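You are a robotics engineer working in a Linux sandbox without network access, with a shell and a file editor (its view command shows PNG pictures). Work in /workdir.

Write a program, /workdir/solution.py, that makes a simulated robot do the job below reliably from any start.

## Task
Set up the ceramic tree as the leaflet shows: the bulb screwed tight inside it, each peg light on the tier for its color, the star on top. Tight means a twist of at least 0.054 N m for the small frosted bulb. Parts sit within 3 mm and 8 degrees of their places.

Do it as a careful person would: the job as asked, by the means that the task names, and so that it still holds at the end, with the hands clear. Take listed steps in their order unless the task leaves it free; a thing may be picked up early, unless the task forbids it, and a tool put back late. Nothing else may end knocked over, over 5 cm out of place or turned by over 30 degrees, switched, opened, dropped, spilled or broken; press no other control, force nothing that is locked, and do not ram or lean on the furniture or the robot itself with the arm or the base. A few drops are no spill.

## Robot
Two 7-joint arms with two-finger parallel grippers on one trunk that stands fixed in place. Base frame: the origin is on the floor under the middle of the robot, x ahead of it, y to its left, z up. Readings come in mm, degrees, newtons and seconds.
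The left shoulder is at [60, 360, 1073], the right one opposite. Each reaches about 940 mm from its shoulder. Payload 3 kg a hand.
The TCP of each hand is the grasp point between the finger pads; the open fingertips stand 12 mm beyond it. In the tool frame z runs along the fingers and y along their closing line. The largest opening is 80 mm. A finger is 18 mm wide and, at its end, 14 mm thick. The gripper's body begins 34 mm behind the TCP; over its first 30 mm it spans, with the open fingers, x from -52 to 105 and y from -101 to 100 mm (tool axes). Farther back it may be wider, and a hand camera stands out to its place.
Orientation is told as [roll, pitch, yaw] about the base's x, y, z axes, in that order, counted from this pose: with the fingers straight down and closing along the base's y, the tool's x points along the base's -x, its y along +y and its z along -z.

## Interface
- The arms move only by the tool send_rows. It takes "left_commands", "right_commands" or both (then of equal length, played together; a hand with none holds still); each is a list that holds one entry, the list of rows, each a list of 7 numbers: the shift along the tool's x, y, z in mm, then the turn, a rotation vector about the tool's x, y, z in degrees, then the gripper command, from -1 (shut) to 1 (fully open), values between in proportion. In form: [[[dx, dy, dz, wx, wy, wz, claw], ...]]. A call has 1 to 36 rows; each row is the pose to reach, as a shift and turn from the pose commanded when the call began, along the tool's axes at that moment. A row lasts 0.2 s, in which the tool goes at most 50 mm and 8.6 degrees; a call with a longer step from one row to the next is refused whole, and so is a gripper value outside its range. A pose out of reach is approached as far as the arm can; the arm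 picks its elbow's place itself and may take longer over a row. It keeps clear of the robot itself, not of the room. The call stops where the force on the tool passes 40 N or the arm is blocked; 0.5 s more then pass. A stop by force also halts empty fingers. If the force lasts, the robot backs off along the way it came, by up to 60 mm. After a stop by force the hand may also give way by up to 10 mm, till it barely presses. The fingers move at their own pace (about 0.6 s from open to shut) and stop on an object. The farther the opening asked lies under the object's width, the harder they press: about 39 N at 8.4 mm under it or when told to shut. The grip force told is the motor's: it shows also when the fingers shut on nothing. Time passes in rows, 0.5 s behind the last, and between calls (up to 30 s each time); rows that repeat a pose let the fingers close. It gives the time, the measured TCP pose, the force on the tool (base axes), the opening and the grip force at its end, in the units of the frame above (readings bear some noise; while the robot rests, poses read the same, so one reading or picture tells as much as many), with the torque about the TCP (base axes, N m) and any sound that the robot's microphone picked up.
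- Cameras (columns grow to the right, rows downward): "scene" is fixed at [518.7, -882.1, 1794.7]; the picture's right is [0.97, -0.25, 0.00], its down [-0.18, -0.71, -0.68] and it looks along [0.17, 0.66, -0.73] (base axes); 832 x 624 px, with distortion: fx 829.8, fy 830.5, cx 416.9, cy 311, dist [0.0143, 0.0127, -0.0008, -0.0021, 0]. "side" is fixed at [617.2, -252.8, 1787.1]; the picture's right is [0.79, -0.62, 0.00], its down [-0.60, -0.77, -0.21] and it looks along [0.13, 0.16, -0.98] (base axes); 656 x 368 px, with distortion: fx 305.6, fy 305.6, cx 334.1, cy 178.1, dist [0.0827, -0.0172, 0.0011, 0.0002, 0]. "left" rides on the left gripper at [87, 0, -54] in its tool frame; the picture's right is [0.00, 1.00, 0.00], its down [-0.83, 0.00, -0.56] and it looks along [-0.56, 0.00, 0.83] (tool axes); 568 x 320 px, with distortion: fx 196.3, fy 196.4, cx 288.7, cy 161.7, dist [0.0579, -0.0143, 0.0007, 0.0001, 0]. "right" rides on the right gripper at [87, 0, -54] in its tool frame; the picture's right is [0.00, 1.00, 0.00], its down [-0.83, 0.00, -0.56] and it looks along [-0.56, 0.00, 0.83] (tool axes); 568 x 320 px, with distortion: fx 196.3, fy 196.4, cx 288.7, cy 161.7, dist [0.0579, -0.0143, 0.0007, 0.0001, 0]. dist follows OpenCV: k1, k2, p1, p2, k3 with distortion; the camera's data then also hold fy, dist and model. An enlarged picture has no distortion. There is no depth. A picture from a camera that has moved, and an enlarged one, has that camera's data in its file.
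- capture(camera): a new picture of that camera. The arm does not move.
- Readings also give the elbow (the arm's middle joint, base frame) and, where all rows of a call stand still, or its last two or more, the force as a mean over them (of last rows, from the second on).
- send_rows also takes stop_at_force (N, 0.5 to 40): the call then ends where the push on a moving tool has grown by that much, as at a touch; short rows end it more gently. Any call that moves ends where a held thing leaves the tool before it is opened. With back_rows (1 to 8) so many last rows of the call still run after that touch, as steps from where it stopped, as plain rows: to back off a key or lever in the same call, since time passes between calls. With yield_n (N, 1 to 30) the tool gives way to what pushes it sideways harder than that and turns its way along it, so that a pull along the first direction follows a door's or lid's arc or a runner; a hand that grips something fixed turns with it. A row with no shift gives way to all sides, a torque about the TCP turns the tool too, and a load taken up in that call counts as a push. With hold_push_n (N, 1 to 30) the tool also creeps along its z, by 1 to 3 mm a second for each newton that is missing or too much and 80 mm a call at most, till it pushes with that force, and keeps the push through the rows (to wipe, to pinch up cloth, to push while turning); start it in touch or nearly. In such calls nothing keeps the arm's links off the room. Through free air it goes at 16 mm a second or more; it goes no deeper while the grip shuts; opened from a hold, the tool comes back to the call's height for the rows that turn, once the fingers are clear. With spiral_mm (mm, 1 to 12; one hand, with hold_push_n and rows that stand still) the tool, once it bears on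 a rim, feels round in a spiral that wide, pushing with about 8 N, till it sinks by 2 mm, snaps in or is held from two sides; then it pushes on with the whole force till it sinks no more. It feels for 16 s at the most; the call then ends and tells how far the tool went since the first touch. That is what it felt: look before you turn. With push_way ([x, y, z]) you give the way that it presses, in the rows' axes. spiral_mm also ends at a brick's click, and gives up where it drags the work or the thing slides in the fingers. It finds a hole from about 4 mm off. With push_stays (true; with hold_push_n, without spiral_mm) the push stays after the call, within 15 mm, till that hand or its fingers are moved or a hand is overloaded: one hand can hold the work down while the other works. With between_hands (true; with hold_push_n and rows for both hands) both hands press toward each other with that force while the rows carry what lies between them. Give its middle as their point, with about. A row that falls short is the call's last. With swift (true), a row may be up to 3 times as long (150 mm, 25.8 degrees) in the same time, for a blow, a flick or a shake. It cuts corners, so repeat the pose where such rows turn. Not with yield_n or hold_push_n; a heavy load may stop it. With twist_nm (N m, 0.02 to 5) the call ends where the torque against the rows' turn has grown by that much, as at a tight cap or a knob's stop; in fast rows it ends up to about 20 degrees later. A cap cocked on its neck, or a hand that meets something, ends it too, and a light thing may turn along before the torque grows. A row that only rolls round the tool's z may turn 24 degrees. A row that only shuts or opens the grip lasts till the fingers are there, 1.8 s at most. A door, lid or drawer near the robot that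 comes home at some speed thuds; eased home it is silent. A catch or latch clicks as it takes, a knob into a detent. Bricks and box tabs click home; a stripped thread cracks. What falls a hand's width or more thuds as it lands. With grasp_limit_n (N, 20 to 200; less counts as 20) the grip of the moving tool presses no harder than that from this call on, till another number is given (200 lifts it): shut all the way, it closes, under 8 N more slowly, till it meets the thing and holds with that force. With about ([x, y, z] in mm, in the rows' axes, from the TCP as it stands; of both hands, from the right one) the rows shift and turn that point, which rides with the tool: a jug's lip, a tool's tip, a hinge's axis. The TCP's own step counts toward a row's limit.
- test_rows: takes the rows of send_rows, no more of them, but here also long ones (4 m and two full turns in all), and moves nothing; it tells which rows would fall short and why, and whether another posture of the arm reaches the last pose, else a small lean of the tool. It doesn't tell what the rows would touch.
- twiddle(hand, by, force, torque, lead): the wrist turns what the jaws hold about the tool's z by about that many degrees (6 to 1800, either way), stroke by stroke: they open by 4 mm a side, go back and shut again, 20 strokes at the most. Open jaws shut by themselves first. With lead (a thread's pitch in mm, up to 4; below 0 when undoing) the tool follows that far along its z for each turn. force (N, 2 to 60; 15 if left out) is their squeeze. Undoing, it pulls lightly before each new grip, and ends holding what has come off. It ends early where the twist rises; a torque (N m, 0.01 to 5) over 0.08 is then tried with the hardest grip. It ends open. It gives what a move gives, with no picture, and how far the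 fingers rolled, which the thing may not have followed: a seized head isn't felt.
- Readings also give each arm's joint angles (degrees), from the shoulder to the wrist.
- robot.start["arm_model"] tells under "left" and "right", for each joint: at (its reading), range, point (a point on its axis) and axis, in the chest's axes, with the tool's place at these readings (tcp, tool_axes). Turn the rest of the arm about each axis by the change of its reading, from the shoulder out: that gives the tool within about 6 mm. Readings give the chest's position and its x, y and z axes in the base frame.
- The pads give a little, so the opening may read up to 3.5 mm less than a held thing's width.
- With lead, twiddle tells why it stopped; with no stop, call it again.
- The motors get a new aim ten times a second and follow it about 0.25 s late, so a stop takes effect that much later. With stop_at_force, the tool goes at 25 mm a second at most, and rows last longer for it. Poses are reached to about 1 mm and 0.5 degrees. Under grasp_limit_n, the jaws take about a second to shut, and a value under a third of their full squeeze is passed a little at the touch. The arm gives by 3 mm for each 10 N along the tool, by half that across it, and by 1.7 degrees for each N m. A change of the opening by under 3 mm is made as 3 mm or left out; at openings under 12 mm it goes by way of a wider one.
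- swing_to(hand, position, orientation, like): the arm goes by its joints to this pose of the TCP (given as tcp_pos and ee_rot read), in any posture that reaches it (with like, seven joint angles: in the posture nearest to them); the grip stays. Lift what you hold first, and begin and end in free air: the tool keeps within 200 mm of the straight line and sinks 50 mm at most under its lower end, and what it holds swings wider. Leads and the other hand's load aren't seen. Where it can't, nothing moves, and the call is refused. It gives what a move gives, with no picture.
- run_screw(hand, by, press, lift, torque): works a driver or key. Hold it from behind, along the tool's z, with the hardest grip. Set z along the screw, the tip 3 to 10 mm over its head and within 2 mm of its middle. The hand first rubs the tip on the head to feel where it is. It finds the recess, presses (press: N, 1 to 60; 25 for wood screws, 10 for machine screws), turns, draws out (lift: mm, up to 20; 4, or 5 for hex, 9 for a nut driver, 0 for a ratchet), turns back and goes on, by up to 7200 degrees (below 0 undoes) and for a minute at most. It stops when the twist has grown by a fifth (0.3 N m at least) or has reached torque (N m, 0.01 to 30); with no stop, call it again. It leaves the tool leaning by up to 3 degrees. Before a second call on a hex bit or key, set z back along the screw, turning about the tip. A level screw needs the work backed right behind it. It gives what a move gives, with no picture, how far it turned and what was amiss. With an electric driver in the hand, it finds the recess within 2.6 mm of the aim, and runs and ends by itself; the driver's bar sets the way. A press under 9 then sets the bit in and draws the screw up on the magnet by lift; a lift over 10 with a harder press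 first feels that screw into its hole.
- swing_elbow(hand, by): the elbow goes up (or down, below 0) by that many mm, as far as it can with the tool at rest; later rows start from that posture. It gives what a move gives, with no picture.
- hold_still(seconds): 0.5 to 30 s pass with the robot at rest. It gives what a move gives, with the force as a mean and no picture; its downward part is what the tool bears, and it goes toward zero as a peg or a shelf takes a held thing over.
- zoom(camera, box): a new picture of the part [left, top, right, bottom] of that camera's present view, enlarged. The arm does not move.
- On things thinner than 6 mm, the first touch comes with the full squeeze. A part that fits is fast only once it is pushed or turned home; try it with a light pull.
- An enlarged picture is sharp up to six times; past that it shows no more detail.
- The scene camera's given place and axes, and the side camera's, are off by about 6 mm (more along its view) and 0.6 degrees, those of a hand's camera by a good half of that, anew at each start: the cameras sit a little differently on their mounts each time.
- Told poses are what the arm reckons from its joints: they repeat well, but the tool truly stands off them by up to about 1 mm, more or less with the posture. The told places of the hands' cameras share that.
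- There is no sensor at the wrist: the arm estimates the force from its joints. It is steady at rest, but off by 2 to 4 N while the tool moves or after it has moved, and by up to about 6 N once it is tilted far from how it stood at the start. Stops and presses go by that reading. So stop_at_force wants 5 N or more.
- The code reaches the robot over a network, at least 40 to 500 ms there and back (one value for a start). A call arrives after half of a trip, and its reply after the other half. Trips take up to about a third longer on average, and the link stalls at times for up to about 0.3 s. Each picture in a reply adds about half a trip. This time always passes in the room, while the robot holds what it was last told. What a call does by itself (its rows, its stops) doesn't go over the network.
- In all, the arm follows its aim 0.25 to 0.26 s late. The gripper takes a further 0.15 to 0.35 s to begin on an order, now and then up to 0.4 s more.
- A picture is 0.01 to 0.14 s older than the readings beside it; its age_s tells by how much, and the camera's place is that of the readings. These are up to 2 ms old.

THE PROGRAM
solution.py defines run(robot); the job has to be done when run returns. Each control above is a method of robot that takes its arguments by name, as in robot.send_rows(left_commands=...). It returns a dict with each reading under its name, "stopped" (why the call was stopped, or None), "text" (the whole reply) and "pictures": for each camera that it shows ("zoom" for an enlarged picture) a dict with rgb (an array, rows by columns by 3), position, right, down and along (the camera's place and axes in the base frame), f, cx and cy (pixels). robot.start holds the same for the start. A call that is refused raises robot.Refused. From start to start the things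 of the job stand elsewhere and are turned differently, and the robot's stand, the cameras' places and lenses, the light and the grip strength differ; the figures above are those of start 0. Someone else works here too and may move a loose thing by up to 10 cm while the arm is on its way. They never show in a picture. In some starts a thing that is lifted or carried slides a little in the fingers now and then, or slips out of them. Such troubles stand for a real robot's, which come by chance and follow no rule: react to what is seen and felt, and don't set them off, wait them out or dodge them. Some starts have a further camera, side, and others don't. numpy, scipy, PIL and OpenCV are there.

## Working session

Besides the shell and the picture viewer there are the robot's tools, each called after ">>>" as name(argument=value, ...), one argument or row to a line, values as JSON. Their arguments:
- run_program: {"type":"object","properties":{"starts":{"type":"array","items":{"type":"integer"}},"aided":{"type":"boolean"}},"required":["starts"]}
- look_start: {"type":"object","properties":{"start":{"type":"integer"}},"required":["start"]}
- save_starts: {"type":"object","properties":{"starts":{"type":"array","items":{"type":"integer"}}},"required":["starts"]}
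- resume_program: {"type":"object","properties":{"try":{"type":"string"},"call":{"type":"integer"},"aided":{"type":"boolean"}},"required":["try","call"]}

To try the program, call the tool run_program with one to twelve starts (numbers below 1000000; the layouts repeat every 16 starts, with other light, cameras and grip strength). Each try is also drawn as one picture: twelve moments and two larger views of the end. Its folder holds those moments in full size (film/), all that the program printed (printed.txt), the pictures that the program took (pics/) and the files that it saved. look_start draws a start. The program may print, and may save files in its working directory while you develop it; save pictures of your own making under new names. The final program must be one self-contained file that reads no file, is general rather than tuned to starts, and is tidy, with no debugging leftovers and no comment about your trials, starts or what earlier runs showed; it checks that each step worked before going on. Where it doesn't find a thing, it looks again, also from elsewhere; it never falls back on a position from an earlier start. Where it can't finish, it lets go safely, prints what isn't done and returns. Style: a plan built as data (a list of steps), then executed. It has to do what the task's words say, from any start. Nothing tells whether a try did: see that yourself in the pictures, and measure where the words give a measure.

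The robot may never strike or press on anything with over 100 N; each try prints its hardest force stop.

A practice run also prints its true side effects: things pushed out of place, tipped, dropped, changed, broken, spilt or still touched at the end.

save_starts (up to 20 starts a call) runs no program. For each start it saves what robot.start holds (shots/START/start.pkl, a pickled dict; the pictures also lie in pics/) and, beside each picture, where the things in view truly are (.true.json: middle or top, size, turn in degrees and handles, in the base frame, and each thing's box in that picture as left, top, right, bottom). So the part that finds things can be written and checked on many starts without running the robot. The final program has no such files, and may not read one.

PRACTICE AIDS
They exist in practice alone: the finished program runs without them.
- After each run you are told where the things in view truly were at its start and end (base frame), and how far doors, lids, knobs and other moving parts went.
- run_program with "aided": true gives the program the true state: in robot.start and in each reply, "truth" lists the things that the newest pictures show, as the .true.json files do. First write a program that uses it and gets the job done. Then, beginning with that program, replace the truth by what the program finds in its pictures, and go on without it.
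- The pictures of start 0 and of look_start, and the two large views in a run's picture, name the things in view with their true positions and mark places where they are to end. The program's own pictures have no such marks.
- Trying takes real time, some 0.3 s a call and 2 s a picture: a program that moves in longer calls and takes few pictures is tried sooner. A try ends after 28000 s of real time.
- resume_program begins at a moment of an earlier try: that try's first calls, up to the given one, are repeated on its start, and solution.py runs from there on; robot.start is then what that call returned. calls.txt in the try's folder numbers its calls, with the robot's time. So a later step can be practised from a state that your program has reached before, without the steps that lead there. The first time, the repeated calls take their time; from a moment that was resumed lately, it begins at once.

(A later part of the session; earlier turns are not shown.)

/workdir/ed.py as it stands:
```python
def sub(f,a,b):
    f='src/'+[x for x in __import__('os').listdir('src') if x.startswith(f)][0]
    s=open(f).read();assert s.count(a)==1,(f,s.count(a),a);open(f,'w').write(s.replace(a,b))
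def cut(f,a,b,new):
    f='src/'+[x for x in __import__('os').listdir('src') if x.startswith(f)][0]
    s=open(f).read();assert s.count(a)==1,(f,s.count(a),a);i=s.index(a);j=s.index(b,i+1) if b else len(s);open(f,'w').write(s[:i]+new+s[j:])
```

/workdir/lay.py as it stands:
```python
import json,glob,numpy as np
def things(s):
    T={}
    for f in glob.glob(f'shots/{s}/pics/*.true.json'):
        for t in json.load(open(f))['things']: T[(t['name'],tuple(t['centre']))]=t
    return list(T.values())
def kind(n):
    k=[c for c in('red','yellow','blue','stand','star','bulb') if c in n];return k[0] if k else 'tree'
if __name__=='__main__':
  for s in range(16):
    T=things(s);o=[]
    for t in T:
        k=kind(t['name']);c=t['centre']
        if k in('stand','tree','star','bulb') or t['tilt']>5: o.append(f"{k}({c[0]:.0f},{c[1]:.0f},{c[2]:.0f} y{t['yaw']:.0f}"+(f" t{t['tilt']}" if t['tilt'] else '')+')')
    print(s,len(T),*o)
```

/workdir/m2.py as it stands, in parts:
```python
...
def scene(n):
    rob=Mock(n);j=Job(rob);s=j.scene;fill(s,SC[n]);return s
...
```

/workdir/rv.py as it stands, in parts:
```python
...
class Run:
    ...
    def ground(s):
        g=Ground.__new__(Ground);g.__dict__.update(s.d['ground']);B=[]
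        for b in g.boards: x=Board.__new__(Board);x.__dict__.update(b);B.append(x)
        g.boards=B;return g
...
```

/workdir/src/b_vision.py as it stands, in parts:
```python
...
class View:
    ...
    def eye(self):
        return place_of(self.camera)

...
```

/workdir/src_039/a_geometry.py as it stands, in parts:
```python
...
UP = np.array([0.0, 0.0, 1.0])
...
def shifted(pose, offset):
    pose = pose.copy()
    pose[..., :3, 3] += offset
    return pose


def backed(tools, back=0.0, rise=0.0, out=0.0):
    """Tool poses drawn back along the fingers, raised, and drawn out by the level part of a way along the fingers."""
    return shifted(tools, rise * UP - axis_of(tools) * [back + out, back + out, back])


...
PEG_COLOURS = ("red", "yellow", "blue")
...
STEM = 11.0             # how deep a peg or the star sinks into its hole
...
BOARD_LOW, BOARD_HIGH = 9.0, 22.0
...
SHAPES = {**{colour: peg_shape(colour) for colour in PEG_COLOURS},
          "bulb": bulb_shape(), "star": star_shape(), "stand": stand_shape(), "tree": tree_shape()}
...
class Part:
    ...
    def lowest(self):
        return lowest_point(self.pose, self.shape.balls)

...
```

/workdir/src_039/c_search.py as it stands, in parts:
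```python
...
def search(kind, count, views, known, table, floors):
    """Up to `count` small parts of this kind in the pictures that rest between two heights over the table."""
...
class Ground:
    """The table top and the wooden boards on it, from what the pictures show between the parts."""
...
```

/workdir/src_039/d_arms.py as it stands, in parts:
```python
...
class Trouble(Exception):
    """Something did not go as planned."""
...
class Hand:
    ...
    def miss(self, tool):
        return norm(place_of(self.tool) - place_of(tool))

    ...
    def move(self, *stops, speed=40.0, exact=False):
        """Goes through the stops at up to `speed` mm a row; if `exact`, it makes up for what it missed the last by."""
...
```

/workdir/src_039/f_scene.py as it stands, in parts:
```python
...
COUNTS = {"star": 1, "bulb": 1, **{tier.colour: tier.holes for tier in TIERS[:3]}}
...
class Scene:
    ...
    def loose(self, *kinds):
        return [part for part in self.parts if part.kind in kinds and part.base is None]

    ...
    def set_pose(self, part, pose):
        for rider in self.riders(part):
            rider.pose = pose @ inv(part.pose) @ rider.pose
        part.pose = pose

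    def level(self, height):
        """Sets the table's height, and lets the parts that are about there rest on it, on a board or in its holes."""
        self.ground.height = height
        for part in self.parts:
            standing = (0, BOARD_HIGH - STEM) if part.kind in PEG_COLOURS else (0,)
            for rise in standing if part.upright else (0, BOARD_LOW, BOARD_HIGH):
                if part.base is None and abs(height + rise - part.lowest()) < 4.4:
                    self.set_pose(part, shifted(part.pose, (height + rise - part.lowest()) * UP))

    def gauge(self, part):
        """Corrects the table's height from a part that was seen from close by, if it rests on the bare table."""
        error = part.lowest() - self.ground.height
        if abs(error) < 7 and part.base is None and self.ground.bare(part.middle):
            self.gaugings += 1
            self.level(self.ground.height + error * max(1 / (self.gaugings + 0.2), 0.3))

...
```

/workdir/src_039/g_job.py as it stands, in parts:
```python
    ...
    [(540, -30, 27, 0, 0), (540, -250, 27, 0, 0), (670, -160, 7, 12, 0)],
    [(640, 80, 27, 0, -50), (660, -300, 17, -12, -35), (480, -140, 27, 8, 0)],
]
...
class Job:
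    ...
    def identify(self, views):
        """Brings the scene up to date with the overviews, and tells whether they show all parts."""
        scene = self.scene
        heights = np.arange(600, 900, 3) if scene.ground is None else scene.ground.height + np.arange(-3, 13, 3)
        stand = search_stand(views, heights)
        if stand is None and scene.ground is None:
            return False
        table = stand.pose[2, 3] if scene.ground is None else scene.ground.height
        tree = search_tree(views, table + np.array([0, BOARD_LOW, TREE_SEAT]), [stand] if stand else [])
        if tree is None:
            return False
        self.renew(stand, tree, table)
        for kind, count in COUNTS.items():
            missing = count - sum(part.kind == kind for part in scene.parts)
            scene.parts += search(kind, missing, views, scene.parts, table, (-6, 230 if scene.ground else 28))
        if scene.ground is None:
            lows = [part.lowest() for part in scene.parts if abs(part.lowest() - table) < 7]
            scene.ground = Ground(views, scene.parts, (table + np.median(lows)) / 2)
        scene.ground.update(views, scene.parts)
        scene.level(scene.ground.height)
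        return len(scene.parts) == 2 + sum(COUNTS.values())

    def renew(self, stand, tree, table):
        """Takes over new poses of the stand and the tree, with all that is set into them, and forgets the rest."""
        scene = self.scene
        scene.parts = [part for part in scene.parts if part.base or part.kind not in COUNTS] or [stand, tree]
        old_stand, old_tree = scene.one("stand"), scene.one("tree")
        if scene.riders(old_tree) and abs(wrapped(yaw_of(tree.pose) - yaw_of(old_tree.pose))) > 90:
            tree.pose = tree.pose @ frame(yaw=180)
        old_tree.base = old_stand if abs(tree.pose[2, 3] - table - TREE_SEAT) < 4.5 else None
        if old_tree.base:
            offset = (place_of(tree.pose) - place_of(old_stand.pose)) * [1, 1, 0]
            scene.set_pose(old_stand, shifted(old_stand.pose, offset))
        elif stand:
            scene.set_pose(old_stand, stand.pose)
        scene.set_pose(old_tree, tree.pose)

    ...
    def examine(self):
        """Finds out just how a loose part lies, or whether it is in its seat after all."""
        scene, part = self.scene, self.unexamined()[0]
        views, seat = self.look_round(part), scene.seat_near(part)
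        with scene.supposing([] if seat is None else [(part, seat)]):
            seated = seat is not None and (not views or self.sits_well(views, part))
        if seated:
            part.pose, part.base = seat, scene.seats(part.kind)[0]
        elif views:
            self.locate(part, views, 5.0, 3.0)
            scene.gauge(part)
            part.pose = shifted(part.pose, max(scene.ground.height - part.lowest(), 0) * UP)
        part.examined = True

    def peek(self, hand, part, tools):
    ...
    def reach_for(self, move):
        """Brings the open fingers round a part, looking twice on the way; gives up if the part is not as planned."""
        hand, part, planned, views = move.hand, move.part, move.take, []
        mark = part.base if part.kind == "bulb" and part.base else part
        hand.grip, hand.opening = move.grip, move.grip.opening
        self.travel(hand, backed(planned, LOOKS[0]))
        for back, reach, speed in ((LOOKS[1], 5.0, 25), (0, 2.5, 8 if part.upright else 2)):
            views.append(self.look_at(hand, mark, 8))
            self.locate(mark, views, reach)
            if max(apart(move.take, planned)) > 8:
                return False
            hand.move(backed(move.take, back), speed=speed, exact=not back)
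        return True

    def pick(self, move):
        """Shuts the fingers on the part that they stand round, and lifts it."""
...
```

View /workdir/tmp/m.png

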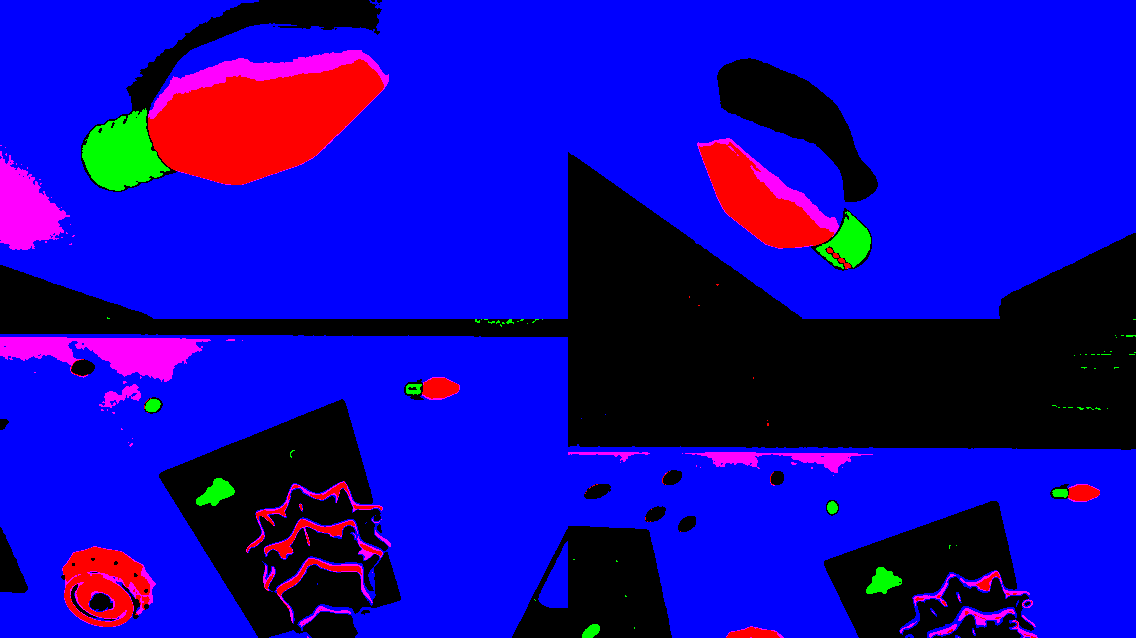

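```bash
cd /workdir && cp -r src src_040pre && cat > x3.py <<'E'
from ed import *
sub('g','''    [(640, 80, 27, 0, -50), (660, -300, 17, -12, -35), (480, -140, 27, 8, 0)],''',
'''    [(480, 60, 27, 8, 0), (640, 80, 27, 0, -50), (660, -300, 17, -12, -35), (480, -140, 27, 8, 0)],''')
sub('g','''        for kind, count in COUNTS.items():
            missing = count - sum(part.kind == kind for part in scene.parts)
            scene.parts += search(kind, missing, views, scene.parts, table, (-6, 230 if scene.ground else 28))
        if scene.ground is None:
            lows = [part.lowest() for part in scene.parts if abs(part.lowest() - table) < 7]
            scene.ground = Ground(views, scene.parts, (table + np.median(lows)) / 2)
''','''        self.add_missing(views, table, 28)
        if scene.ground is None:
            lows = [part.lowest() for part in scene.parts if abs(part.lowest() - table) < 7]
            scene.ground = Ground(views, scene.parts, (table + np.median(lows)) / 2)
        else:
            self.add_missing(views, table, 230)
''')
sub('g','''    def renew(self, stand, tree, table):''','''    def add_missing(self, views, table, highest):
        """Searches the pictures for the small parts that are not found yet, up to this height over the table."""
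        parts = self.scene.parts
        for kind, count in COUNTS.items():
            parts += search(kind, count - sum(part.kind == kind for part in parts), views, parts, table, (-6, highest))

    def renew(self, stand, tree, table):''')
sub('g','''        """Finds out just how a loose part lies, or whether it is in its seat after all."""''',
'''        """Finds out just how a loose part lies and what it hides, or whether it is in its seat after all."""''')
sub('g','''            scene.gauge(part)
            part.pose = shifted(part.pose, max(scene.ground.height - part.lowest(), 0) * UP)
''','''            scene.gauge(part)
            self.add_missing(views, scene.ground.height, 28)
            scene.level(scene.ground.height)
''')
sub('g','''            hand.move(backed(move.take, back), speed=speed, exact=not back)
''','''            hand.move(backed(move.take, back), speed=speed, exact=not back)
            if hand.miss(backed(move.take, back)) > 6:
                raise Trouble(f"something is in the way to the {part.kind} part")
''')
cut('f','''        self.ground.height = height
        for part in self.parts:''','''    def gauge''','''        before, self.ground.height = self.ground.height, height
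        for part in self.parts:
            standing = (0, BOARD_HIGH - STEM) if part.kind in PEG_COLOURS else (0,)
            rises = np.array(standing if part.upright else (0, BOARD_LOW, BOARD_HIGH))
            gaps = np.abs(max(part.lowest(), min(before, height)) - rises - [[before], [height]]).min(0)
            if part.base is None and gaps.min() < 4.4:
                self.set_pose(part, shifted(part.pose, (height + rises[np.argmin(gaps)] - part.lowest()) * UP))

''')
E
python3 x3.py; sed -n '/def level/,/def supposing/p' src/f_scene.py; grep -n "BOARD_LOW\b.*=\|STEM.*=\|TREE_SEAT.*=" src/a_geometry.py; cat ed.py
```

```text
    def level(self, height):
        """Sets the table's height, and lets the parts that are about there rest on it, on a board or in its holes."""
        before, self.ground.height = self.ground.height, height
        for part in self.parts:
            standing = (0, BOARD_HIGH - STEM) if part.kind in PEG_COLOURS else (0,)
            rises = np.array(standing if part.upright else (0, BOARD_LOW, BOARD_HIGH))
            gaps = np.abs(max(part.lowest(), min(before, height)) - rises - [[before], [height]]).min(0)
            if part.base is None and gaps.min() < 4.4:
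                self.set_pose(part, shifted(part.pose, (height + rises[np.argmin(gaps)] - part.lowest()) * UP))

    def gauge(self, part):
        """Corrects the table's height from a part that was seen from close by, if it rests on the bare table."""
        error = part.lowest() - self.ground.height
        if abs(error) < 7 and part.base is None and self.ground.bare(part.middle):
            self.gaugings += 1
            self.level(self.ground.height + error * max(1 / (self.gaugings + 0.2), 0.3))

    @contextmanager
    def supposing(self, poses=(), without=()):
187:STEM = 11.0             # how deep a peg or the star sinks into its hole
188:TREE_SEAT = 34.0        # the tree's foot above the stand's
195:BOARD_LOW, BOARD_HIGH = 9.0, 22.0
def sub(f,a,b):
    f='src/'+[x for x in __import__('os').listdir('src') if x.startswith(f)][0]
    s=open(f).read();assert s.count(a)==1,(f,s.count(a),a);open(f,'w').write(s.replace(a,b))
def cut(f,a,b,new):
    f='src/'+[x for x in __import__('os').listdir('src') if x.startswith(f)][0]
    s=open(f).read();assert s.count(a)==1,(f,s.count(a),a);i=s.index(a);j=s.index(b,i+1) if b else len(s);open(f,'w').write(s[:i]+new+s[j:])
```

```bash
cd /workdir && sed -n 183,290p src/a_geometry.py; python3 - <<'E'
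from rv import *
for k in SHAPES: print(k,Part(k,np.eye(4)).lowest())
E
```

```text
    Tier("star", 1, 6, 30, 25.7, 21.5, 159.2, 0.0, 196.7),
]
PEG_COLOURS = ("red", "yellow", "blue")
BIG_PARTS = ("stand", "tree")
STEM = 11.0             # how deep a peg or the star sinks into its hole
TREE_SEAT = 34.0        # the tree's foot above the stand's
RIM_TOP, SOCKET_TOP = 42.5, 48.0
BULB_LOOSE = 42.0       # the bulb's foot above the stand's before and after it is screwed in
BULB_HOME = 34.0
BULB_LEAD = 2.6
BULB_TWIST = 0.054
STAND_DOTS = ring(55.3, 20.5, 12)
BOARD_LOW, BOARD_HIGH = 9.0, 22.0


def peg_shape(colour):
    balls = ball_row((2.4, 2.4), (6, 2.4), (9.5, 2.4), (15, 5.6), (18, 5.9), (22, 5.8), (26, 5.0), (30, 4.2),
                     (34, 2.6), (37.5, 1.4))
    stem = lathe((0, 1.4), (1, 2.4), (11, 2.4))
    body = lathe((11, 4.9), (14, 5.8), (22, 5.9), (30.5, 4.3), (39, 0.9))
    return Shape([(colour, stem), (colour, body)], [(colour, balls[1:9] * [1, 1, 1, 0.85])], balls, 19.0,
                 (frame(39 * UP, roll=180),))


def bulb_shape():
    base = ball_row((5, 5), (8.5, 5.7), (12, 5.7))
    glass = ball_row((20, 7), (26, 10), (31, 11), (36, 10.7), (42, 8), (48, 5))
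    pieces = [("brass", lathe((0, 0.8), (0.7, 2.6), (2.2, 4.3), (4.3, 5.5), (15.7, 5.5))),
              ("white", lathe((16, 5.7), (25, 10.9), (37, 11), (52, 4.6), (53, 3.1)))]
    cores = [("white", glass * [1, 1, 1, 0.7]), ("brass", base * [1, 1, 1, 0.6])]
    return Shape(pieces, cores, np.vstack([base, glass]), 31.0)


def star_shape():
    middle, side = 37.2 * UP, np.array([0, 1, 0])
    tips, notches = ring(21, 0, 5, 90)[:, [0, 2, 1]], ring(10, 0, 5, 54)[:, [0, 2, 1]]
    pieces = []
    for k, tip in enumerate(tips):
        arm = np.array([tip, tip * 0.93, notches[k], notches[(k + 1) % 5], [0, 0, 0]])
        half = np.outer([3.2, 3.75, 3.75, 3.75, 3.75], side)
        pieces.append(("yellow", middle + np.vstack([arm + half, arm - half])))
    pieces += [("yellow", lathe(*profile)) for profile in
               ([(0, 1.4), (1, 2.4), (11, 2.4)], [(11, 6), (14, 6)], [(14, 4), (28, 4)])]
    inner = balls_at(middle + np.vstack([tips * 0.3, tips * 0.6]), 4.0)
    balls = np.vstack([inner, balls_at(middle + tips * 0.85, 4.0), ball_row((5, 2.4), (13, 6), (20, 4), (26, 4))])
    cores = [("yellow", np.vstack([ball_row((37.2, 4)), inner]) * [1, 1, 1, 0.7])]
    return Shape(pieces, cores, balls, 37.2, [frame(middle, pitch=72 * k) @ frame(-middle) for k in range(1, 5)])


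def stand_shape():
    pieces = [("black", lathe((34, 11), (SOCKET_TOP, 11))), ("white", lathe((0, 66), (12, 66), (RIM_TOP, 44.5)))]
    balls = [ball_ring(*row) for row in
             ((59, 7, 7), (42, 9, 9), (24, 9, 9), (6, 9, 9), (50, 18, 8),
             (41.2, 31, 4), (41.2, 39, 3.5), (31, 27, 7), (19, 27, 7), (6, 43, 5))]
    return Shape(pieces, [], np.vstack(balls), 41.0)


def tree_shape():
    pieces, balls = [], []
    for tier, above in zip(TIERS, [66.0, 110.0, 152.0, 185.0]):
        rim = tier.rim(tier.phase + np.arange(tier.tips * 8) * 45 / tier.tips)
        skirt = rim * [1.05, 1.05, 1] - 7 * UP
        pieces.append(("green", np.vstack([rim, skirt, ring(tier.notch_radius / 2, above, 12)])))
        balls.append(balls_at(rim - 4 * UP, 4.5))
        balls += [balls_at(rim[::2] * [share, share, 1] + rise * UP, 6.0) for share, rise in ((0.8, 4), (0.62, 15))]
        if tier.hole_radius:
            balls += [balls_at(tier.mouths() - sink * UP, 6.5) for sink in (5, 9)]
    pieces += [("green", lathe((0, 36.5), (25, 36.5))), ("green", lathe((184, 9), (197, 9)))]
    balls += [ball_ring(30, 8, 7), ball_ring(5, 193, 4), ball_row((187, 9))]
    return Shape(pieces, [], np.vstack(balls), 80.0)


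SHAPES = {**{colour: peg_shape(colour) for colour in PEG_COLOURS},
          "bulb": bulb_shape(), "star": star_shape(), "stand": stand_shape(), "tree": tree_shape()}


@dataclass(eq=False)
class Part:
    kind: str
    pose: np.ndarray
    base: "Part" = None     # the part that it has been set into
    examined: bool = False  # whether it was looked at closely where it is now
    past: tuple = ()        # the places that it was picked up from

    @property
    def shape(self):
        return SHAPES[self.kind]

    @property
    def middle(self):
        return carry(self.pose, self.shape.middle * UP)

    @property
    def upright(self):
        return tilt_of(self.pose) < 12

    def balls(self):
        return balls_at(carry(self.pose, self.shape.balls[:, :3]), self.shape.balls[:, 3])

    def lowest(self):
        return lowest_point(self.pose, self.shape.balls)

    def hulls(self):
        return [carry(self.pose, points) for _, points in self.shape.pieces]


def hulls_of(parts):
    return [hull for part in parts for hull in part.hulls()]
red 0.0
yellow 0.0
blue 0.0
bulb 0.0
star 2.6
stand 0.0
tree 1.0
```

```bash
cd /workdir && cat > x3.py <<'E'
from ed import *
sub('f','''        before, self.ground.height = self.ground.height, height
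        for part in self.parts:
''','''        before, self.ground.height = self.ground.height, height
        for part in self.loose("stand", *COUNTS):
''')
sub('f','''            if part.base is None and gaps.min() < 4.4:''','''            if gaps.min() < 4.4:''')
E
python3 x3.py; cat mock.py | head -120
```

```text
import sys,time,pickle,glob,json
SRC=''.join(open(f).read() for f in sorted(glob.glob('src/*.py')))
exec(SRC)
import lay
np.set_printoptions(precision=1,suppress=True,linewidth=170)
class Mock:
    class Refused(Exception): pass
    def __init__(s,n):
        s.start=pickle.load(open(f'shots/{n}/start.pkl','rb'));s.r={k:v for k,v in s.start.items() if k!='pictures'};s.r['stopped']=None;s.calls=0;s.rows=0
    def send_rows(s,left_commands=None,right_commands=None,**k):
        h='left' if left_commands else 'right';R=np.array((left_commands or right_commands)[0]);assert len(R)<=36
        d=np.diff(np.vstack([np.zeros(7),R]),axis=0);rot=Rotation.from_rotvec(np.vstack([np.zeros(3),R[:,3:6]]),degrees=True)
        assert norm(d[:,:3],axis=1).max()<=50 and np.degrees((rot[:-1].inv()*rot[1:]).magnitude()).max()<=8.6,d
        T=tool_frame(s.r[h+'_tcp_pos'],s.r[h+'_ee_rot']);M=frame(R[-1,:3]);M[:3,:3]=rot[-1].as_matrix();T=T@M
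        s.r=dict(s.r);s.r[h+'_tcp_pos']=place_of(T);s.r[h+'_ee_rot']=orientation_of(T);hand=[x for x in s.job.hands if x.name==h][0]
        s.r[h+'_width']=max((R[-1,6]+1)*40,hand.grip.width);s.r[h+'_contact_force']=[0,0,0];s.r[h+'_ft_torque']=[0,0,.2*(R[-1,6]<-.9)];s.calls+=1;s.rows+=len(R);return s.r
    def test_rows(s,**k): return {}
    def twiddle(s,by,**k): return {**s.r,'fingers rolled':by}
def true_parts(n):
    out=[]
    for t in lay.things(n):
        k=lay.kind(t['name']);c=np.array(t['centre'],float);H={'stand':24,'tree':98.5,'star':29.5,'bulb':26.5}.get(k,19.5)
        if t['tilt']<5: p=frame([*c[:2],t['foot_top_z'][0]],yaw=t['yaw'])
        else: p=frame(c,pitch=t['tilt'],yaw=AXES.get((n,k),0))@frame(-H*UP)
        out.append(Part(k,p))
    return out
def fill(s,sc):
    P,G=sc;s.parts=[Part(k,p) for k,p in P];g=Ground.__new__(Ground);g.__dict__.update(G);s.ground=g
    B=[]
    for b in G['boards']:
        x=Board.__new__(Board);x.__dict__.update(b);B.append(x)
    g.boards=B;g.far_end=max(p.middle[0] for p in s.parts)+85;s.level(g.height)
if __name__=='__main__':
  SC=pickle.load(open('tmp/scenes.pkl','rb'))
  for n in map(int,sys.argv[1].split(',')):
    rob=Mock(n);t0=time.time();LOG=[]
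    oi=Job.__init__
    def init(s,r): oi(s,r);rob.job=s
    Job.__init__=init
    Hand.zoom=lambda s,box:None;Hand.calibrate=lambda s:True
    def identify(s,views):
        if s.scene.parts: return True
        fill(s.scene,SC[n]);return True
    Job.identify=identify;Job.locate=lambda *a,**k:None;Job.check_load=lambda *a:None
    Job.sits_well=lambda *a:True;Job.bulb_excess=lambda s:(s.look_round(s.scene.one('bulb')),0)[1];Job.height_over=lambda *a:0
    class V: eye=np.zeros(3)
    Hand.zoom=lambda s,box:V
    op=Job.pick
    def pick(s,m):
        T=m.take;G=m.goal@m.grip.tool
        LOG.append(f"{m.hand.name[0].upper()}{m.part.kind[:4]}{'>' if m.base else '~'}{m.cost:.1f}")
        if len(sys.argv)>2: print(f'  {time.time()-t0:5.1f}',m.hand.name,m.part.kind,'seat' if m.base else 'PARK',place_of(T),orientation_of(T),'->',place_of(G),orientation_of(G),'%.2f'%m.cost,m.grip.skew)
        return op(s,m)
    Job.pick=pick
    run(rob);Job.pick=op;Job.__init__=oi
    j=rob.job;print(n,'OK' if j.mounted('star') else 'FAIL','site',j.site,'t%.0f'%(time.time()-t0),'calls',rob.calls,'rows',rob.rows,*LOG)
```

```bash
cd /workdir && (OMP_NUM_THREADS=1 timeout 560 python3 mock.py 0,1,2,3,4,5,6,7 > tmp/m1.txt 2>&1 & OMP_NUM_THREADS=1 timeout 560 python3 mock.py 8,9,10,11,12,13,14,15 > tmp/m2.txt 2>&1; wait); cut -c1-230 tmp/m1.txt tmp/m2.txt
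```

```text
The tree is set up.
0 OK site [669.9  50.  750.8] t25 calls 319 rows 3188 Rblue~0.2 Lbulb~2.9 Lstan~0.9 Lbulb>1.2 Rred~5.0 Ltree>0.0 Rred>1.2 Rred>0.3 Rred>0.6 Rtree>0.4 Rred>0.3 Rred>3.4 Ryell>0.4 Lyell>0.4 Ltree>0.3 Ryell>1.2 Ryell>1.2 Rblue>1.3 Rb
The tree is set up.
1 OK site [640.  20. 752.] t7 calls 286 rows 2694 Rred~0.4 Rblue~0.6 Rstan~0.2 Lbulb>2.6 Ltree>0.0 Rred>0.3 Lred>0.4 Rred>1.2 Rred>0.6 Rtree>0.2 Rred>0.3 Lyell>0.4 Ryell>1.1 Ryell>1.2 Rtree>0.2 Ryell>0.4 Rblue>0.6 Rblue>1.0 Ltree>
The tree is set up.
2 OK site [750.1  90.  750.3] t11 calls 293 rows 2766 Rbulb~2.8 Ryell~2.2 Lstan~1.1 Lbulb>2.3 Ltree>0.0 Rred>0.8 Rred>0.5 Lred>1.9 Ltree>0.3 Rred>0.3 Rred>0.4 Ryell>1.0 Lyell>0.3 Ryell>1.3 Ltree>0.2 Ryell>2.1 Rblue>0.6 Lblue>0.5 L
The tree is set up.
3 OK site [700.1 110.  751.5] t20 calls 289 rows 2707 Ryell~0.1 Rbulb~5.2 Lstan~0.4 Rbulb>1.6 Ltree>0.0 Rred>0.4 Rred>1.1 Rred>0.8 Lred>0.7 Ltree>0.2 Rred>0.3 Ryell>0.5 Ryell>0.3 Lyell>1.9 Ltree>0.1 Lyell>1.6 Rblue>0.7 Lblue>0.7 L
The tree is set up.
4 OK site [669.9  20.  750.4] t11 calls 302 rows 3000 Lbulb~2.9 Rred~0.8 Rred~5.3 Rstan~0.9 Lbulb>1.7 Ltree>0.0 Rred>0.7 Rred>0.5 Rred>0.7 Ltree>0.4 Rred>0.3 Rred>0.5 Ryell>0.9 Ryell>1.4 Ryell>1.8 Ltree>0.2 Ryell>0.3 Lblue>0.6 Rbl
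The tree is set up.
5 OK site [769.9 110.  751.5] t24 calls 300 rows 2923 Rred~3.4 Rred~2.2 Lbulb~5.9 Lstan~0.2 Rbulb>1.4 Ltree>0.2 Rred>0.4 Lred>1.3 Lred>0.4 Ltree>0.9 Rred>0.3 Rred>0.4 Ryell>0.6 Lyell>1.8 Lyell>1.9 Ltree>0.6 Ryell>0.3 Lblue>0.7 Rbl
The tree is set up.
6 OK site [740.   30.  751.5] t10 calls 291 rows 2715 Rblue~0.1 Lbulb~2.8 Lstan~0.7 Lbulb>1.4 Ltree>0.3 Rred>0.6 Lred>0.4 Rred>1.3 Ltree>0.9 Lred>0.6 Rred>0.3 Ryell>0.4 Ryell>0.3 Ltree>1.1 Ryell>1.1 Ryell>1.3 Rblue>0.7 Ltree>1.3 R
The tree is set up.
7 OK site [729.9  80.  750.4] t7 calls 268 rows 2464 Lbulb~2.1 Lstan~0.4 Lbulb>1.2 Ltree>0.0 Rred>0.6 Rred>0.5 Lred>1.2 Lred>1.1 Ltree>0.1 Rred>0.3 Lyell>0.4 Ryell>1.1 Ryell>1.3 Ltree>0.2 Ryell>0.5 Lblue>0.7 Rblue>1.4 Lblue>1.5 Ls
The tree is set up.
8 OK site [710.    0.  748.6] t11 calls 287 rows 2674 Lred~0.3 Rblue~0.0 Rbulb~4.1 Rstan~0.9 Rbulb>1.9 Ltree>0.0 Rred>1.0 Rred>0.6 Lred>0.6 Lred>0.7 Rtree>0.2 Rred>1.2 Ryell>1.1 Ryell>1.6 Ryell>1.1 Lyell>0.9 Rblue>0.6 Lblue>0.6 Rt
The tree is set up.
9 OK site [629.8 -10.  749.1] t16 calls 315 rows 3024 Ryell~0.2 Lbulb~1.9 Rblue~0.1 Rred~0.4 Rred~2.2 Rstan~0.6 Lbulb>1.4 Ltree>0.0 Rred>0.3 Lred>0.5 Rred>1.3 Rred>2.3 Rtree>0.3 Rred>3.1 Ryell>0.3 Ryell>0.9 Rtree>0.3 Ryell>1.1 Rye
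The tree is set up.
10 OK site [720.1  80.  749. ] t9 calls 299 rows 2765 Ryell~0.4 Rblue~0.3 Lbulb~2.4 Lstan~0.2 Lbulb>1.7 Ltree>0.0 Rred>0.6 Rred>0.5 Lred>0.3 Lred>2.7 Ltree>0.1 Rred>1.1 Ryell>0.5 Ryell>1.3 Lyell>1.3 Ltree>0.1 Ryell>0.3 Rblue>0.7 R
The tree is set up.
11 OK site [770.   90.  751.4] t8 calls 275 rows 2547 Lbulb~2.1 Lstan~0.5 Rbulb>2.4 Ltree>0.4 Rred>1.2 Rred>0.6 Lred>0.4 Ltree>1.1 Rred>1.0 Rred>0.4 Ryell>0.8 Ryell>1.5 Lyell>2.8 Ltree>1.1 Ryell>0.3 Rblue>1.0 Ltree>1.3 Rblue>1.3 R
The tree is set up.
12 OK site [770.   80.  750.5] t6 calls 265 rows 2483 Lstan~0.3 Lbulb>1.9 Ltree>0.5 Rred>0.7 Lred>0.5 Rred>1.1 Lred>1.8 Ltree>1.2 Rred>0.3 Lyell>0.9 Ryell>1.1 Lyell>0.3 Ltree>1.2 Ryell>1.2 Rblue>0.6 Lblue>0.7 Ltree>1.1 Rblue>1.4 L
The tree is set up.
13 OK site [770.1  80.  750.4] t9 calls 289 rows 2680 Ryell~0.1 Lbulb~2.9 Lstan~0.4 Rbulb>1.9 Ltree>0.5 Rred>0.5 Rred>0.5 Lred>1.5 Ltree>1.3 Rred>0.3 Rred>0.5 Ryell>0.7 Lyell>0.5 Ryell>1.9 Ltree>1.1 Lyell>3.2 Lblue>0.7 Rblue>0.7 L
The tree is set up.
14 OK site [739.8  60.  749.7] t9 calls 308 rows 2925 Rred~0.2 Lred~0.1 Ryell~0.1 Rred~3.1 Lyell~0.7 Lstan~0.7 Lbulb>2.9 Ltree>0.0 Rred>1.9 Rred>0.4 Lred>0.3 Lred>2.0 Ltree>0.2 Rred>0.3 Ryell>1.1 Ryell>1.4 Lyell>0.4 Ltree>0.3 Lyel
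The tree is set up.
15 OK site [730.1  40.  751.3] t40 calls 334 rows 3092 Lred~0.4 Ryell~0.0 Rred~4.1 Lbulb~6.2 Lstan~1.2 Lbulb>1.9 Ltree>0.0 Rred>0.4 Rred>0.4 Lred>0.5 Ltree>0.4 Rred>1.0 Ltree>0.1 Rred>3.0 Ryell>0.3 Ryell>1.3 Ltree>0.5 Ryell>1.0 Rb
```

```bash
cd /workdir && cat > t84.py <<'E'
# how far do normal approach legs miss?
import glob,re,numpy as np
M=[]
for f in glob.glob('runs/03[0-9]_*/dbg.txt'):
    L=open(f).read().split('\n')
    for l in L:
        m=re.search(r'miss \[(.*)\]',l)
        if m: M.append((np.linalg.norm(np.array(m.group(1).split(),float)),f,l))
M.sort(key=lambda x:-x[0]);print(len(M))
for m in M[:25]: print('%.1f'%m[0],m[1],m[2])
E
python3 t84.py; grep -n "miss" dbg.py
```

```text
1840
11.8 runs/039_start5017/dbg.txt [  86  197.3]       miss [ 3.7  0.2 11.2]
7.0 runs/030_start3012/dbg.txt [  88  215.8]       miss [ 0.4 -0.2  7. ]
6.0 runs/030_start3023/dbg.txt [ 575 1032.2]       miss [ 0.2 -0.3  6. ]
5.7 runs/032_start3017/dbg.txt [ 148 1112.5]       miss [0.8 0.2 5.6]
5.5 runs/030_start3033/dbg.txt [ 496  979.9]       miss [ 1.3 -0.7  5.3]
5.5 runs/030_start3023/dbg.txt [ 565 1021.4]       miss [ 0.  -0.1  5.5]
5.4 runs/033_start4009/dbg.txt [ 168  411.1]       miss [ 1.   0.9 -5.2]
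5.3 runs/039_start5024/dbg.txt [ 130  346.8]       miss [-2.2  0.6 -4.8]
5.2 runs/033_start4009/dbg.txt [ 435  853.6]       miss [ 1.4 -0.1  5. ]
5.1 runs/034_start4001/dbg.txt [  29  180.0]       miss [-2.  -0.3 -4.7]
4.7 runs/030_start3024/dbg.txt [ 426  879.8]       miss [0.4 0.5 4.7]
4.7 runs/033_start4000/dbg.txt [ 129  414.2]       miss [-1.3 -0.1 -4.5]
4.6 runs/033_start4009/dbg.txt [ 336  707.0]       miss [0.4 0.7 4.5]
4.5 runs/033_start4005/dbg.txt [ 134  374.0]       miss [-0.8  0.8 -4.4]
4.5 runs/030_start3029/dbg.txt [ 319  772.4]       miss [-0.  -0.3  4.5]
4.5 runs/030_start3030/dbg.txt [ 112  318.3]       miss [-0.7  0.4 -4.4]
4.5 runs/033_start4012/dbg.txt [  79  219.4]       miss [-0.7 -0.3 -4.4]
4.4 runs/033_start4015/dbg.txt [ 150  426.2]       miss [ 1.1  2.5 -3.5]
4.4 runs/033_start4014/dbg.txt [ 247  639.2]       miss [ 0.7  2.  -3.9]
4.4 runs/038_start5011/dbg.txt [ 282  737.0]       miss [-0.2  0.4  4.4]
4.4 runs/030_start3030/dbg.txt [ 343  764.9]       miss [ 0.2 -0.1  4.4]
4.3 runs/039_start5016/dbg.txt [ 352  800.8]       miss [0.4 0.4 4.3]
4.2 runs/033_start4004/dbg.txt [ 158  400.9]       miss [-2.1  1.3 -3.4]
4.1 runs/030_start3017/dbg.txt [ 370  778.0]       miss [-0.5  2.   3.5]
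4.0 runs/033_start4002/dbg.txt [ 393  757.9]       miss [0.  0.2 4. ]
81:    if self.miss(stops[-1]) > 1.0: _p('      miss', place_of(self.tool) - place_of(stops[-1]))
```

```bash
cd /workdir && cat > x3.py <<'E'
from ed import *
sub('g','''            if hand.miss(backed(move.take, back)) > 6:''','''            if hand.miss(backed(move.take, back)) > 7:''')
E
python3 x3.py; cat mk.sh; ./mk.sh; grep -c STRESS solution.py
```

```text
#!/bin/bash
cd /workdir; if [ "$1" = clean ]; then cat src/*.py > solution.py; else cat src/*.py dbg.py > solution.py; fi; wc -l solution.py
2475 solution.py
0
```

>>> run_program(
  starts=[5017,5023,5018,5011],
  aided=true,
)

```text
start 5017: the program ran to its end; ended at 1106 s after 531 calls; force stops 0; side effects: none; picture: runs/040_start5017/film.png
truly, at the start (base frame, mm): white tree stand middle [865.0, -87.0, 774.0], turned -93.0 degrees; green ceramic tree middle [781.0, 161.0, 857.0], turned 84.0 degrees; red peg light middle [746.0, -202.0, 769.0], turned -140.0 degrees; red peg light middle [758.0, -204.0, 756.0], turned -13.0 degrees; red peg light middle [623.0, -375.0, 769.0], turned 60.0 degrees; red peg light middle [725.0, -320.0, 780.0], turned 180.0 degrees; red peg light middle [610.0, -201.0, 769.0], turned 60.0 degrees; yellow peg light middle [682.0, -54.0, 769.0], turned 110.0 degrees; yellow peg light middle [775.0, -320.0, 780.0], turned 180.0 degrees; yellow peg light middle [644.0, -118.0, 769.0], turned -42.0 degrees; yellow peg light middle [725.0, -370.0, 780.0], turned 180.0 degrees; blue peg light middle [760.0, -20.0, 769.0], turned 69.0 degrees; blue peg light middle [558.0, -156.0, 769.0], turned -35.0 degrees; blue peg light middle [775.0, -370.0, 780.0], turned 180.0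 degrees; gold tree star middle [664.0, 131.0, 791.0], turned -97.0 degrees; small frosted bulb middle [685.0, 346.0, 761.0], turned -108.0 degrees
truly, at the end (base frame, mm): white tree stand middle [633.0, -12.0, 774.0], turned -93.0 degrees; green ceramic tree middle [632.0, -13.0, 882.0], turned -93.0 degrees; red peg light middle [555.0, -9.0, 830.0], turned 174.0 degrees; red peg light middle [606.0, -86.0, 830.0], turned -80.0 degrees; red peg light middle [694.0, -62.0, 830.0], turned -100.0 degrees; red peg light middle [698.0, 30.0, 830.0], turned 57.0 degrees; red peg light middle [612.0, 62.0, 830.0], turned -83.0 degrees; yellow peg light middle [594.0, 30.0, 876.0], turned 56.0 degrees; yellow peg light middle [676.0, 26.0, 876.0], turned 72.0 degrees; yellow peg light middle [590.0, -52.0, 876.0], turned -89.0 degrees; yellow peg light middle [672.0, -56.0, 876.0], turned -137.0 degrees; blue peg light middle [654.0, 20.0, 920.0], turned 67.0 degrees; blue peg light middle [651.0, -47.0, 920.0], turned -23.0 degrees; blue peg light middle [594.0, -11.0, 920.0], turned -157.0 degrees; gold tree star middle [633.0, -13.0, 999.0], turned -92.0 degrees; small frosted bulb middle [633.0, -12.0, 811.0], turned 106.0 degrees
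The tree is set up.

start 5023: the program ran to its end; ended at 1165 s after 532 calls; force stops 0; side effects: none; picture: runs/040_start5023/film.png
truly, at the start (base frame, mm): white tree stand middle [863.0, 14.0, 774.0], turned 144.0 degrees; green ceramic tree middle [763.0, 254.0, 857.0], turned -83.0 degrees; red peg light middle [579.0, 75.0, 769.0], turned -168.0 degrees; red peg light middle [740.0, 49.0, 769.0], turned 25.0 degrees; red peg light middle [672.0, -93.0, 769.0], turned 73.0 degrees; red peg light middle [725.0, -220.0, 780.0], turned 180.0 degrees; red peg light middle [640.0, -78.0, 756.0], turned -152.0 degrees; yellow peg light middle [706.0, 40.0, 769.0], turned 6.0 degrees; yellow peg light middle [775.0, -220.0, 780.0], turned 180.0 degrees; yellow peg light middle [679.0, -57.0, 769.0], turned -83.0 degrees; yellow peg light middle [725.0, -270.0, 780.0], turned 180.0 degrees; blue peg light middle [651.0, -56.0, 769.0], turned -47.0 degrees; blue peg light middle [776.0, -118.0, 769.0], turned -57.0 degrees; blue peg light middle [775.0, -270.0, 780.0], turned 180.0 degrees; gold tree star middle [621.0, 193.0, 791.0], turned -83.0 degrees; small frosted bulb middle [567.0, 237.0, 761.0], turned 156.0 degrees
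truly, at the end (base frame, mm): white tree stand middle [732.0, 42.0, 774.0], turned 102.0 degrees; green ceramic tree middle [734.0, 43.0, 882.0], turned 132.0 degrees; red peg light middle [801.0, 4.0, 830.0], turned 56.0 degrees; red peg light middle [701.0, 113.0, 830.0], turned -101.0 degrees; red peg light middle [791.0, 95.0, 830.0], turned -110.0 degrees; red peg light middle [656.0, 33.0, 830.0], turned 68.0 degrees; red peg light middle [717.0, -34.0, 830.0], turned 84.0 degrees; yellow peg light middle [736.0, 100.0, 876.0], turned -19.0 degrees; yellow peg light middle [730.0, -16.0, 876.0], turned 163.0 degrees; yellow peg light middle [791.0, 40.0, 876.0], turned 48.0 degrees; yellow peg light middle [675.0, 45.0, 876.0], turned 146.0 degrees; blue peg light middle [762.0, 68.0, 920.0], turned -139.0 degrees; blue peg light middle [696.0, 54.0, 920.0], turned -150.0 degrees; blue peg light middle [741.0, 4.0, 920.0], turned 154.0 degrees; gold tree star middle [733.0, 42.0, 999.0], turned -48.0 degrees; small frosted bulb middle [732.0, 42.0, 811.0], turned -163.0 degrees
The tree is set up.

start 5018: the program ran to its end; ended at 1061 s after 493 calls; force stops 0; side effects: none; picture: runs/040_start5018/film.png
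truly, at the start (base frame, mm): white tree stand middle [842.0, 88.0, 774.0], turned -177.0 degrees; green ceramic tree middle [758.0, 373.0, 857.0], turned -69.0 degrees; red peg light middle [619.0, 33.0, 769.0], turned 11.0 degrees; red peg light middle [584.0, -206.0, 769.0], turned -72.0 degrees; red peg light middle [607.0, -1.0, 769.0], turned 115.0 degrees; red peg light middle [715.0, -113.0, 780.0], turned 178.0 degrees; red peg light middle [565.0, 141.0, 769.0], turned 4.0 degrees; yellow peg light middle [622.0, -243.0, 769.0], turned 26.0 degrees; yellow peg light middle [765.0, -115.0, 780.0], turned 178.0 degrees; yellow peg light middle [679.0, 93.0, 769.0], turned -157.0 degrees; yellow peg light middle [713.0, -163.0, 780.0], turned 178.0 degrees; blue peg light middle [713.0, 35.0, 769.0], turned -58.0 degrees; blue peg light middle [565.0, 27.0, 769.0], turned 67.0 degrees; blue peg light middle [763.0, -165.0, 780.0], turned 178.0 degrees; gold tree star middle [680.0, 259.0, 791.0], turned -68.0 degrees; small frosted bulb middle [590.0, 360.0, 762.0], turned -164.0 degrees
truly, at the end (base frame, mm): white tree stand middle [723.0, 88.0, 774.0], turned 135.0 degrees; green ceramic tree middle [725.0, 88.0, 882.0], turned 135.0 degrees; red peg light middle [689.0, 157.0, 830.0], turned -106.0 degrees; red peg light middle [647.0, 75.0, 830.0], turned -169.0 degrees; red peg light middle [779.0, 142.0, 830.0], turned -82.0 degrees; red peg light middle [712.0, 10.0, 830.0], turned 155.0 degrees; red peg light middle [793.0, 52.0, 830.0], turned -115.0 degrees; yellow peg light middle [782.0, 87.0, 876.0], turned -64.0 degrees; yellow peg light middle [724.0, 30.0, 876.0], turned 163.0 degrees; yellow peg light middle [666.0, 88.0, 876.0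], turned 157.0 degrees; yellow peg light middle [724.0, 146.0, 876.0], turned 117.0 degrees; blue peg light middle [752.0, 115.0, 920.0], turned -103.0 degrees; blue peg light middle [687.0, 98.0, 920.0], turned -38.0 degrees; blue peg light middle [734.0, 50.0, 920.0], turned -168.0 degrees; gold tree star middle [724.0, 87.0, 999.0], turned -46.0 degrees; small frosted bulb middle [723.0, 88.0, 811.0], turned 40.0 degrees
The tree is set up.

start 5011: the program ran to its end; ended at 1085 s after 454 calls; force stops 0; side effects: none; picture: runs/040_start5011/film.png
truly, at the start (base frame, mm): white tree stand middle [848.0, 74.0, 774.0], turned -133.0 degrees; green ceramic tree middle [782.0, 289.0, 857.0], turned -102.0 degrees; red peg light middle [647.0, -208.0, 769.0], turned 59.0 degrees; red peg light middle [819.0, -268.0, 769.0], turned 103.0 degrees; red peg light middle [656.0, 4.0, 769.0], turned -15.0 degrees; red peg light middle [725.0, -120.0, 780.0], turned 180.0 degrees; red peg light middle [645.0, -256.0, 769.0], turned -9.0 degrees; yellow peg light middle [719.0, 99.0, 769.0], turned 109.0 degrees; yellow peg light middle [775.0, -120.0, 780.0], turned 180.0 degrees; yellow peg light middle [562.0, 82.0, 769.0], turned 164.0 degrees; yellow peg light middle [725.0, -170.0, 780.0], turned 180.0 degrees; blue peg light middle [577.0, -110.0, 769.0], turned 147.0 degrees; blue peg light middle [603.0, 21.0, 769.0], turned -71.0 degrees; blue peg light middle [775.0, -170.0, 780.0], turned 180.0 degrees; gold tree star middle [619.0, 281.0, 791.0], turned -89.0 degrees; small frosted bulb middle [616.0, 197.0, 761.0], turned -66.0 degrees
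truly, at the end (base frame, mm): white tree stand middle [702.0, 116.0, 774.0], turned -170.0 degrees; green ceramic tree middle [703.0, 117.0, 882.0], turned 159.0 degrees; red peg light middle [730.0, 188.0, 830.0], turned -112.0 degrees; red peg light middle [723.0, 40.0, 830.0], turned 130.0 degrees; red peg light middle [641.0, 164.0, 830.0], turned -119.0 degrees; red peg light middle [780.0, 112.0, 830.0], turned 41.0 degrees; red peg light middle [637.0, 73.0, 830.0], turned -79.0 degrees; yellow peg light middle [726.0, 62.0, 876.0], turned 120.0 degrees; yellow peg light middle [679.0, 168.0, 876.0], turned 130.0 degrees; yellow peg light middle [649.0, 92.0, 876.0], turned 174.0 degrees; yellow peg light middle [755.0, 139.0, 876.0], turned 83.0 degrees; blue peg light middle [717.0, 152.0, 920.0], turned 95.0 degrees; blue peg light middle [664.0, 109.0, 920.0], turned -62.0 degrees; blue peg light middle [727.0, 85.0, 920.0], turned -153.0 degrees; gold tree star middle [702.0, 116.0, 999.0], turned -21.0 degrees; small frosted bulb middle [702.0, 116.0, 811.0], turned -139.0 degrees
The tree is set up.
```

```bash
cd /workdir; for r in runs/040_*; do echo $r; grep -E "TROUBLE|SLIDE|WORLD|IDENT" $r/dbg.txt | cut -c1-170; done; grep -E "MOVE" runs/040_start5017/dbg.txt | head -8 | cut -c1-170
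```

```text
runs/040_start5011
[  23   45.9] IDENTIFY True 16 table 755.1857670246675 7s
[  48  121.8]   WORLD small frosted bulb [616. 197. 761.] -> [617. 202. 762.] tcp dist 24
[ 107  324.6]   WORLD small frosted bulb [699. 112. 818.] -> [699. 113. 811.] tcp dist 8
[ 112  344.4]   WORLD white tree stand [699. 112. 775.] -> [702. 116. 774.] tcp dist 41
[ 112  344.4]   WORLD small frosted bulb [699. 113. 811.] -> [702. 116. 811.] tcp dist 8
[ 159  454.3]   SLIDE red tool axes [1.8 0.  3.6] base [ 0. -0. -4.] tilt 3
[ 160  457.4]   SLIDE red tool axes [-2.  -0.1 -3.3] base [0.3 0.3 3.8] tilt 4
runs/040_start5017
[  23   38.9] IDENTIFY True 16 table 750.475694546813 9s
[ 160  423.3]   WORLD small frosted bulb [630. -12. 818.] -> [630. -11. 811.] tcp dist 7
runs/040_start5018
[  23   41.6] IDENTIFY True 16 table 751.9793171039605 9s
[  71  168.4]   WORLD small frosted bulb [619. 478. 762.] -> [614. 478. 761.] tcp dist 8
[ 100  240.5]   SLIDE bulb tool axes [ 2.5 -0.4  0.9] base [-1.   1.  -2.3] tilt 0
[ 121  337.1]   WORLD small frosted bulb [719.  81. 820.] -> [717.  82. 811.] tcp dist 11
[ 126  357.1]   WORLD small frosted bulb [717.  82. 811.] -> [723.  88. 811.] tcp dist 11
[ 126  357.1]   WORLD white tree stand [719.  82. 774.] -> [723.  88. 774.] tcp dist 44
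runs/040_start5023
[  23   41.4] IDENTIFY True 16 table 749.4423627043022 10s
[  74  173.9]   WORLD red peg light [ 600. -360.  756.] -> [ 596. -359.  756.] tcp dist 9
[ 143  403.0]   WORLD small frosted bulb [730.  40. 820.] -> [729.  40. 811.] tcp dist 9
[  35   75.1] MOVE right yellow park up [685.3 -59.9 777.4] [  0. -26. 105.] -> [ 706.  -163.5  777.4] [  0. -26. 150.] cost 0.24 skew 0.0 w 11.6
[  50  109.8] MOVE left bulb park lying [688.7 345.6 764.9] [ -0.   0. -18.] -> [599.9 420.  764.9] [  0.   -0.1 -15. ] cost 1.91 skew 0 w 22
[  70  155.7] MOVE right blue park up [754.9 -20.7 777.1] [ -0. -26.  15.] -> [573.8 196.5 777.1] [  0. -26.  30.] cost 0.06 skew 0.0 w 11.6
[  84  183.8] MOVE right red park up [ 740.7 -203.1  776.9] [ -0. -26.  15.] -> [ 578.1 -266.8  776.9] [  0. -26.  75.] cost 0.39 skew 0.0 w 11.6
[  98  213.9] MOVE right red park lying [ 758.5 -202.4  763.8] [-0.   0.  80.1] -> [ 760.5 -477.7  763.7] [ 0.   2.5 75. ] cost 2.22 skew 0 w 11.6
[ 115  253.6] MOVE right stand park up [867.1 -86.4 800.3] [ -0. -38.  42.] -> [629.9 -10.  800.3] [  0. -38. 120.] cost 0.55 skew 0.0 w 22
[ 132  294.4] MOVE left bulb seat lying [600.5 420.7 766.1] [ -0.   45.  -14.6] -> [628.2  -5.8 822.9] [  0.  -45.  -74.9] cost 1.38 skew 0.0 w 22
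[ 154  333.9] MOVE left bulb park up [630.8 -12.3 826.8] [  0.   0. -15.] -> [630.8 -12.3 826.8] [  0.   0. -15.] cost 0.13 skew 0.0 w 22
```

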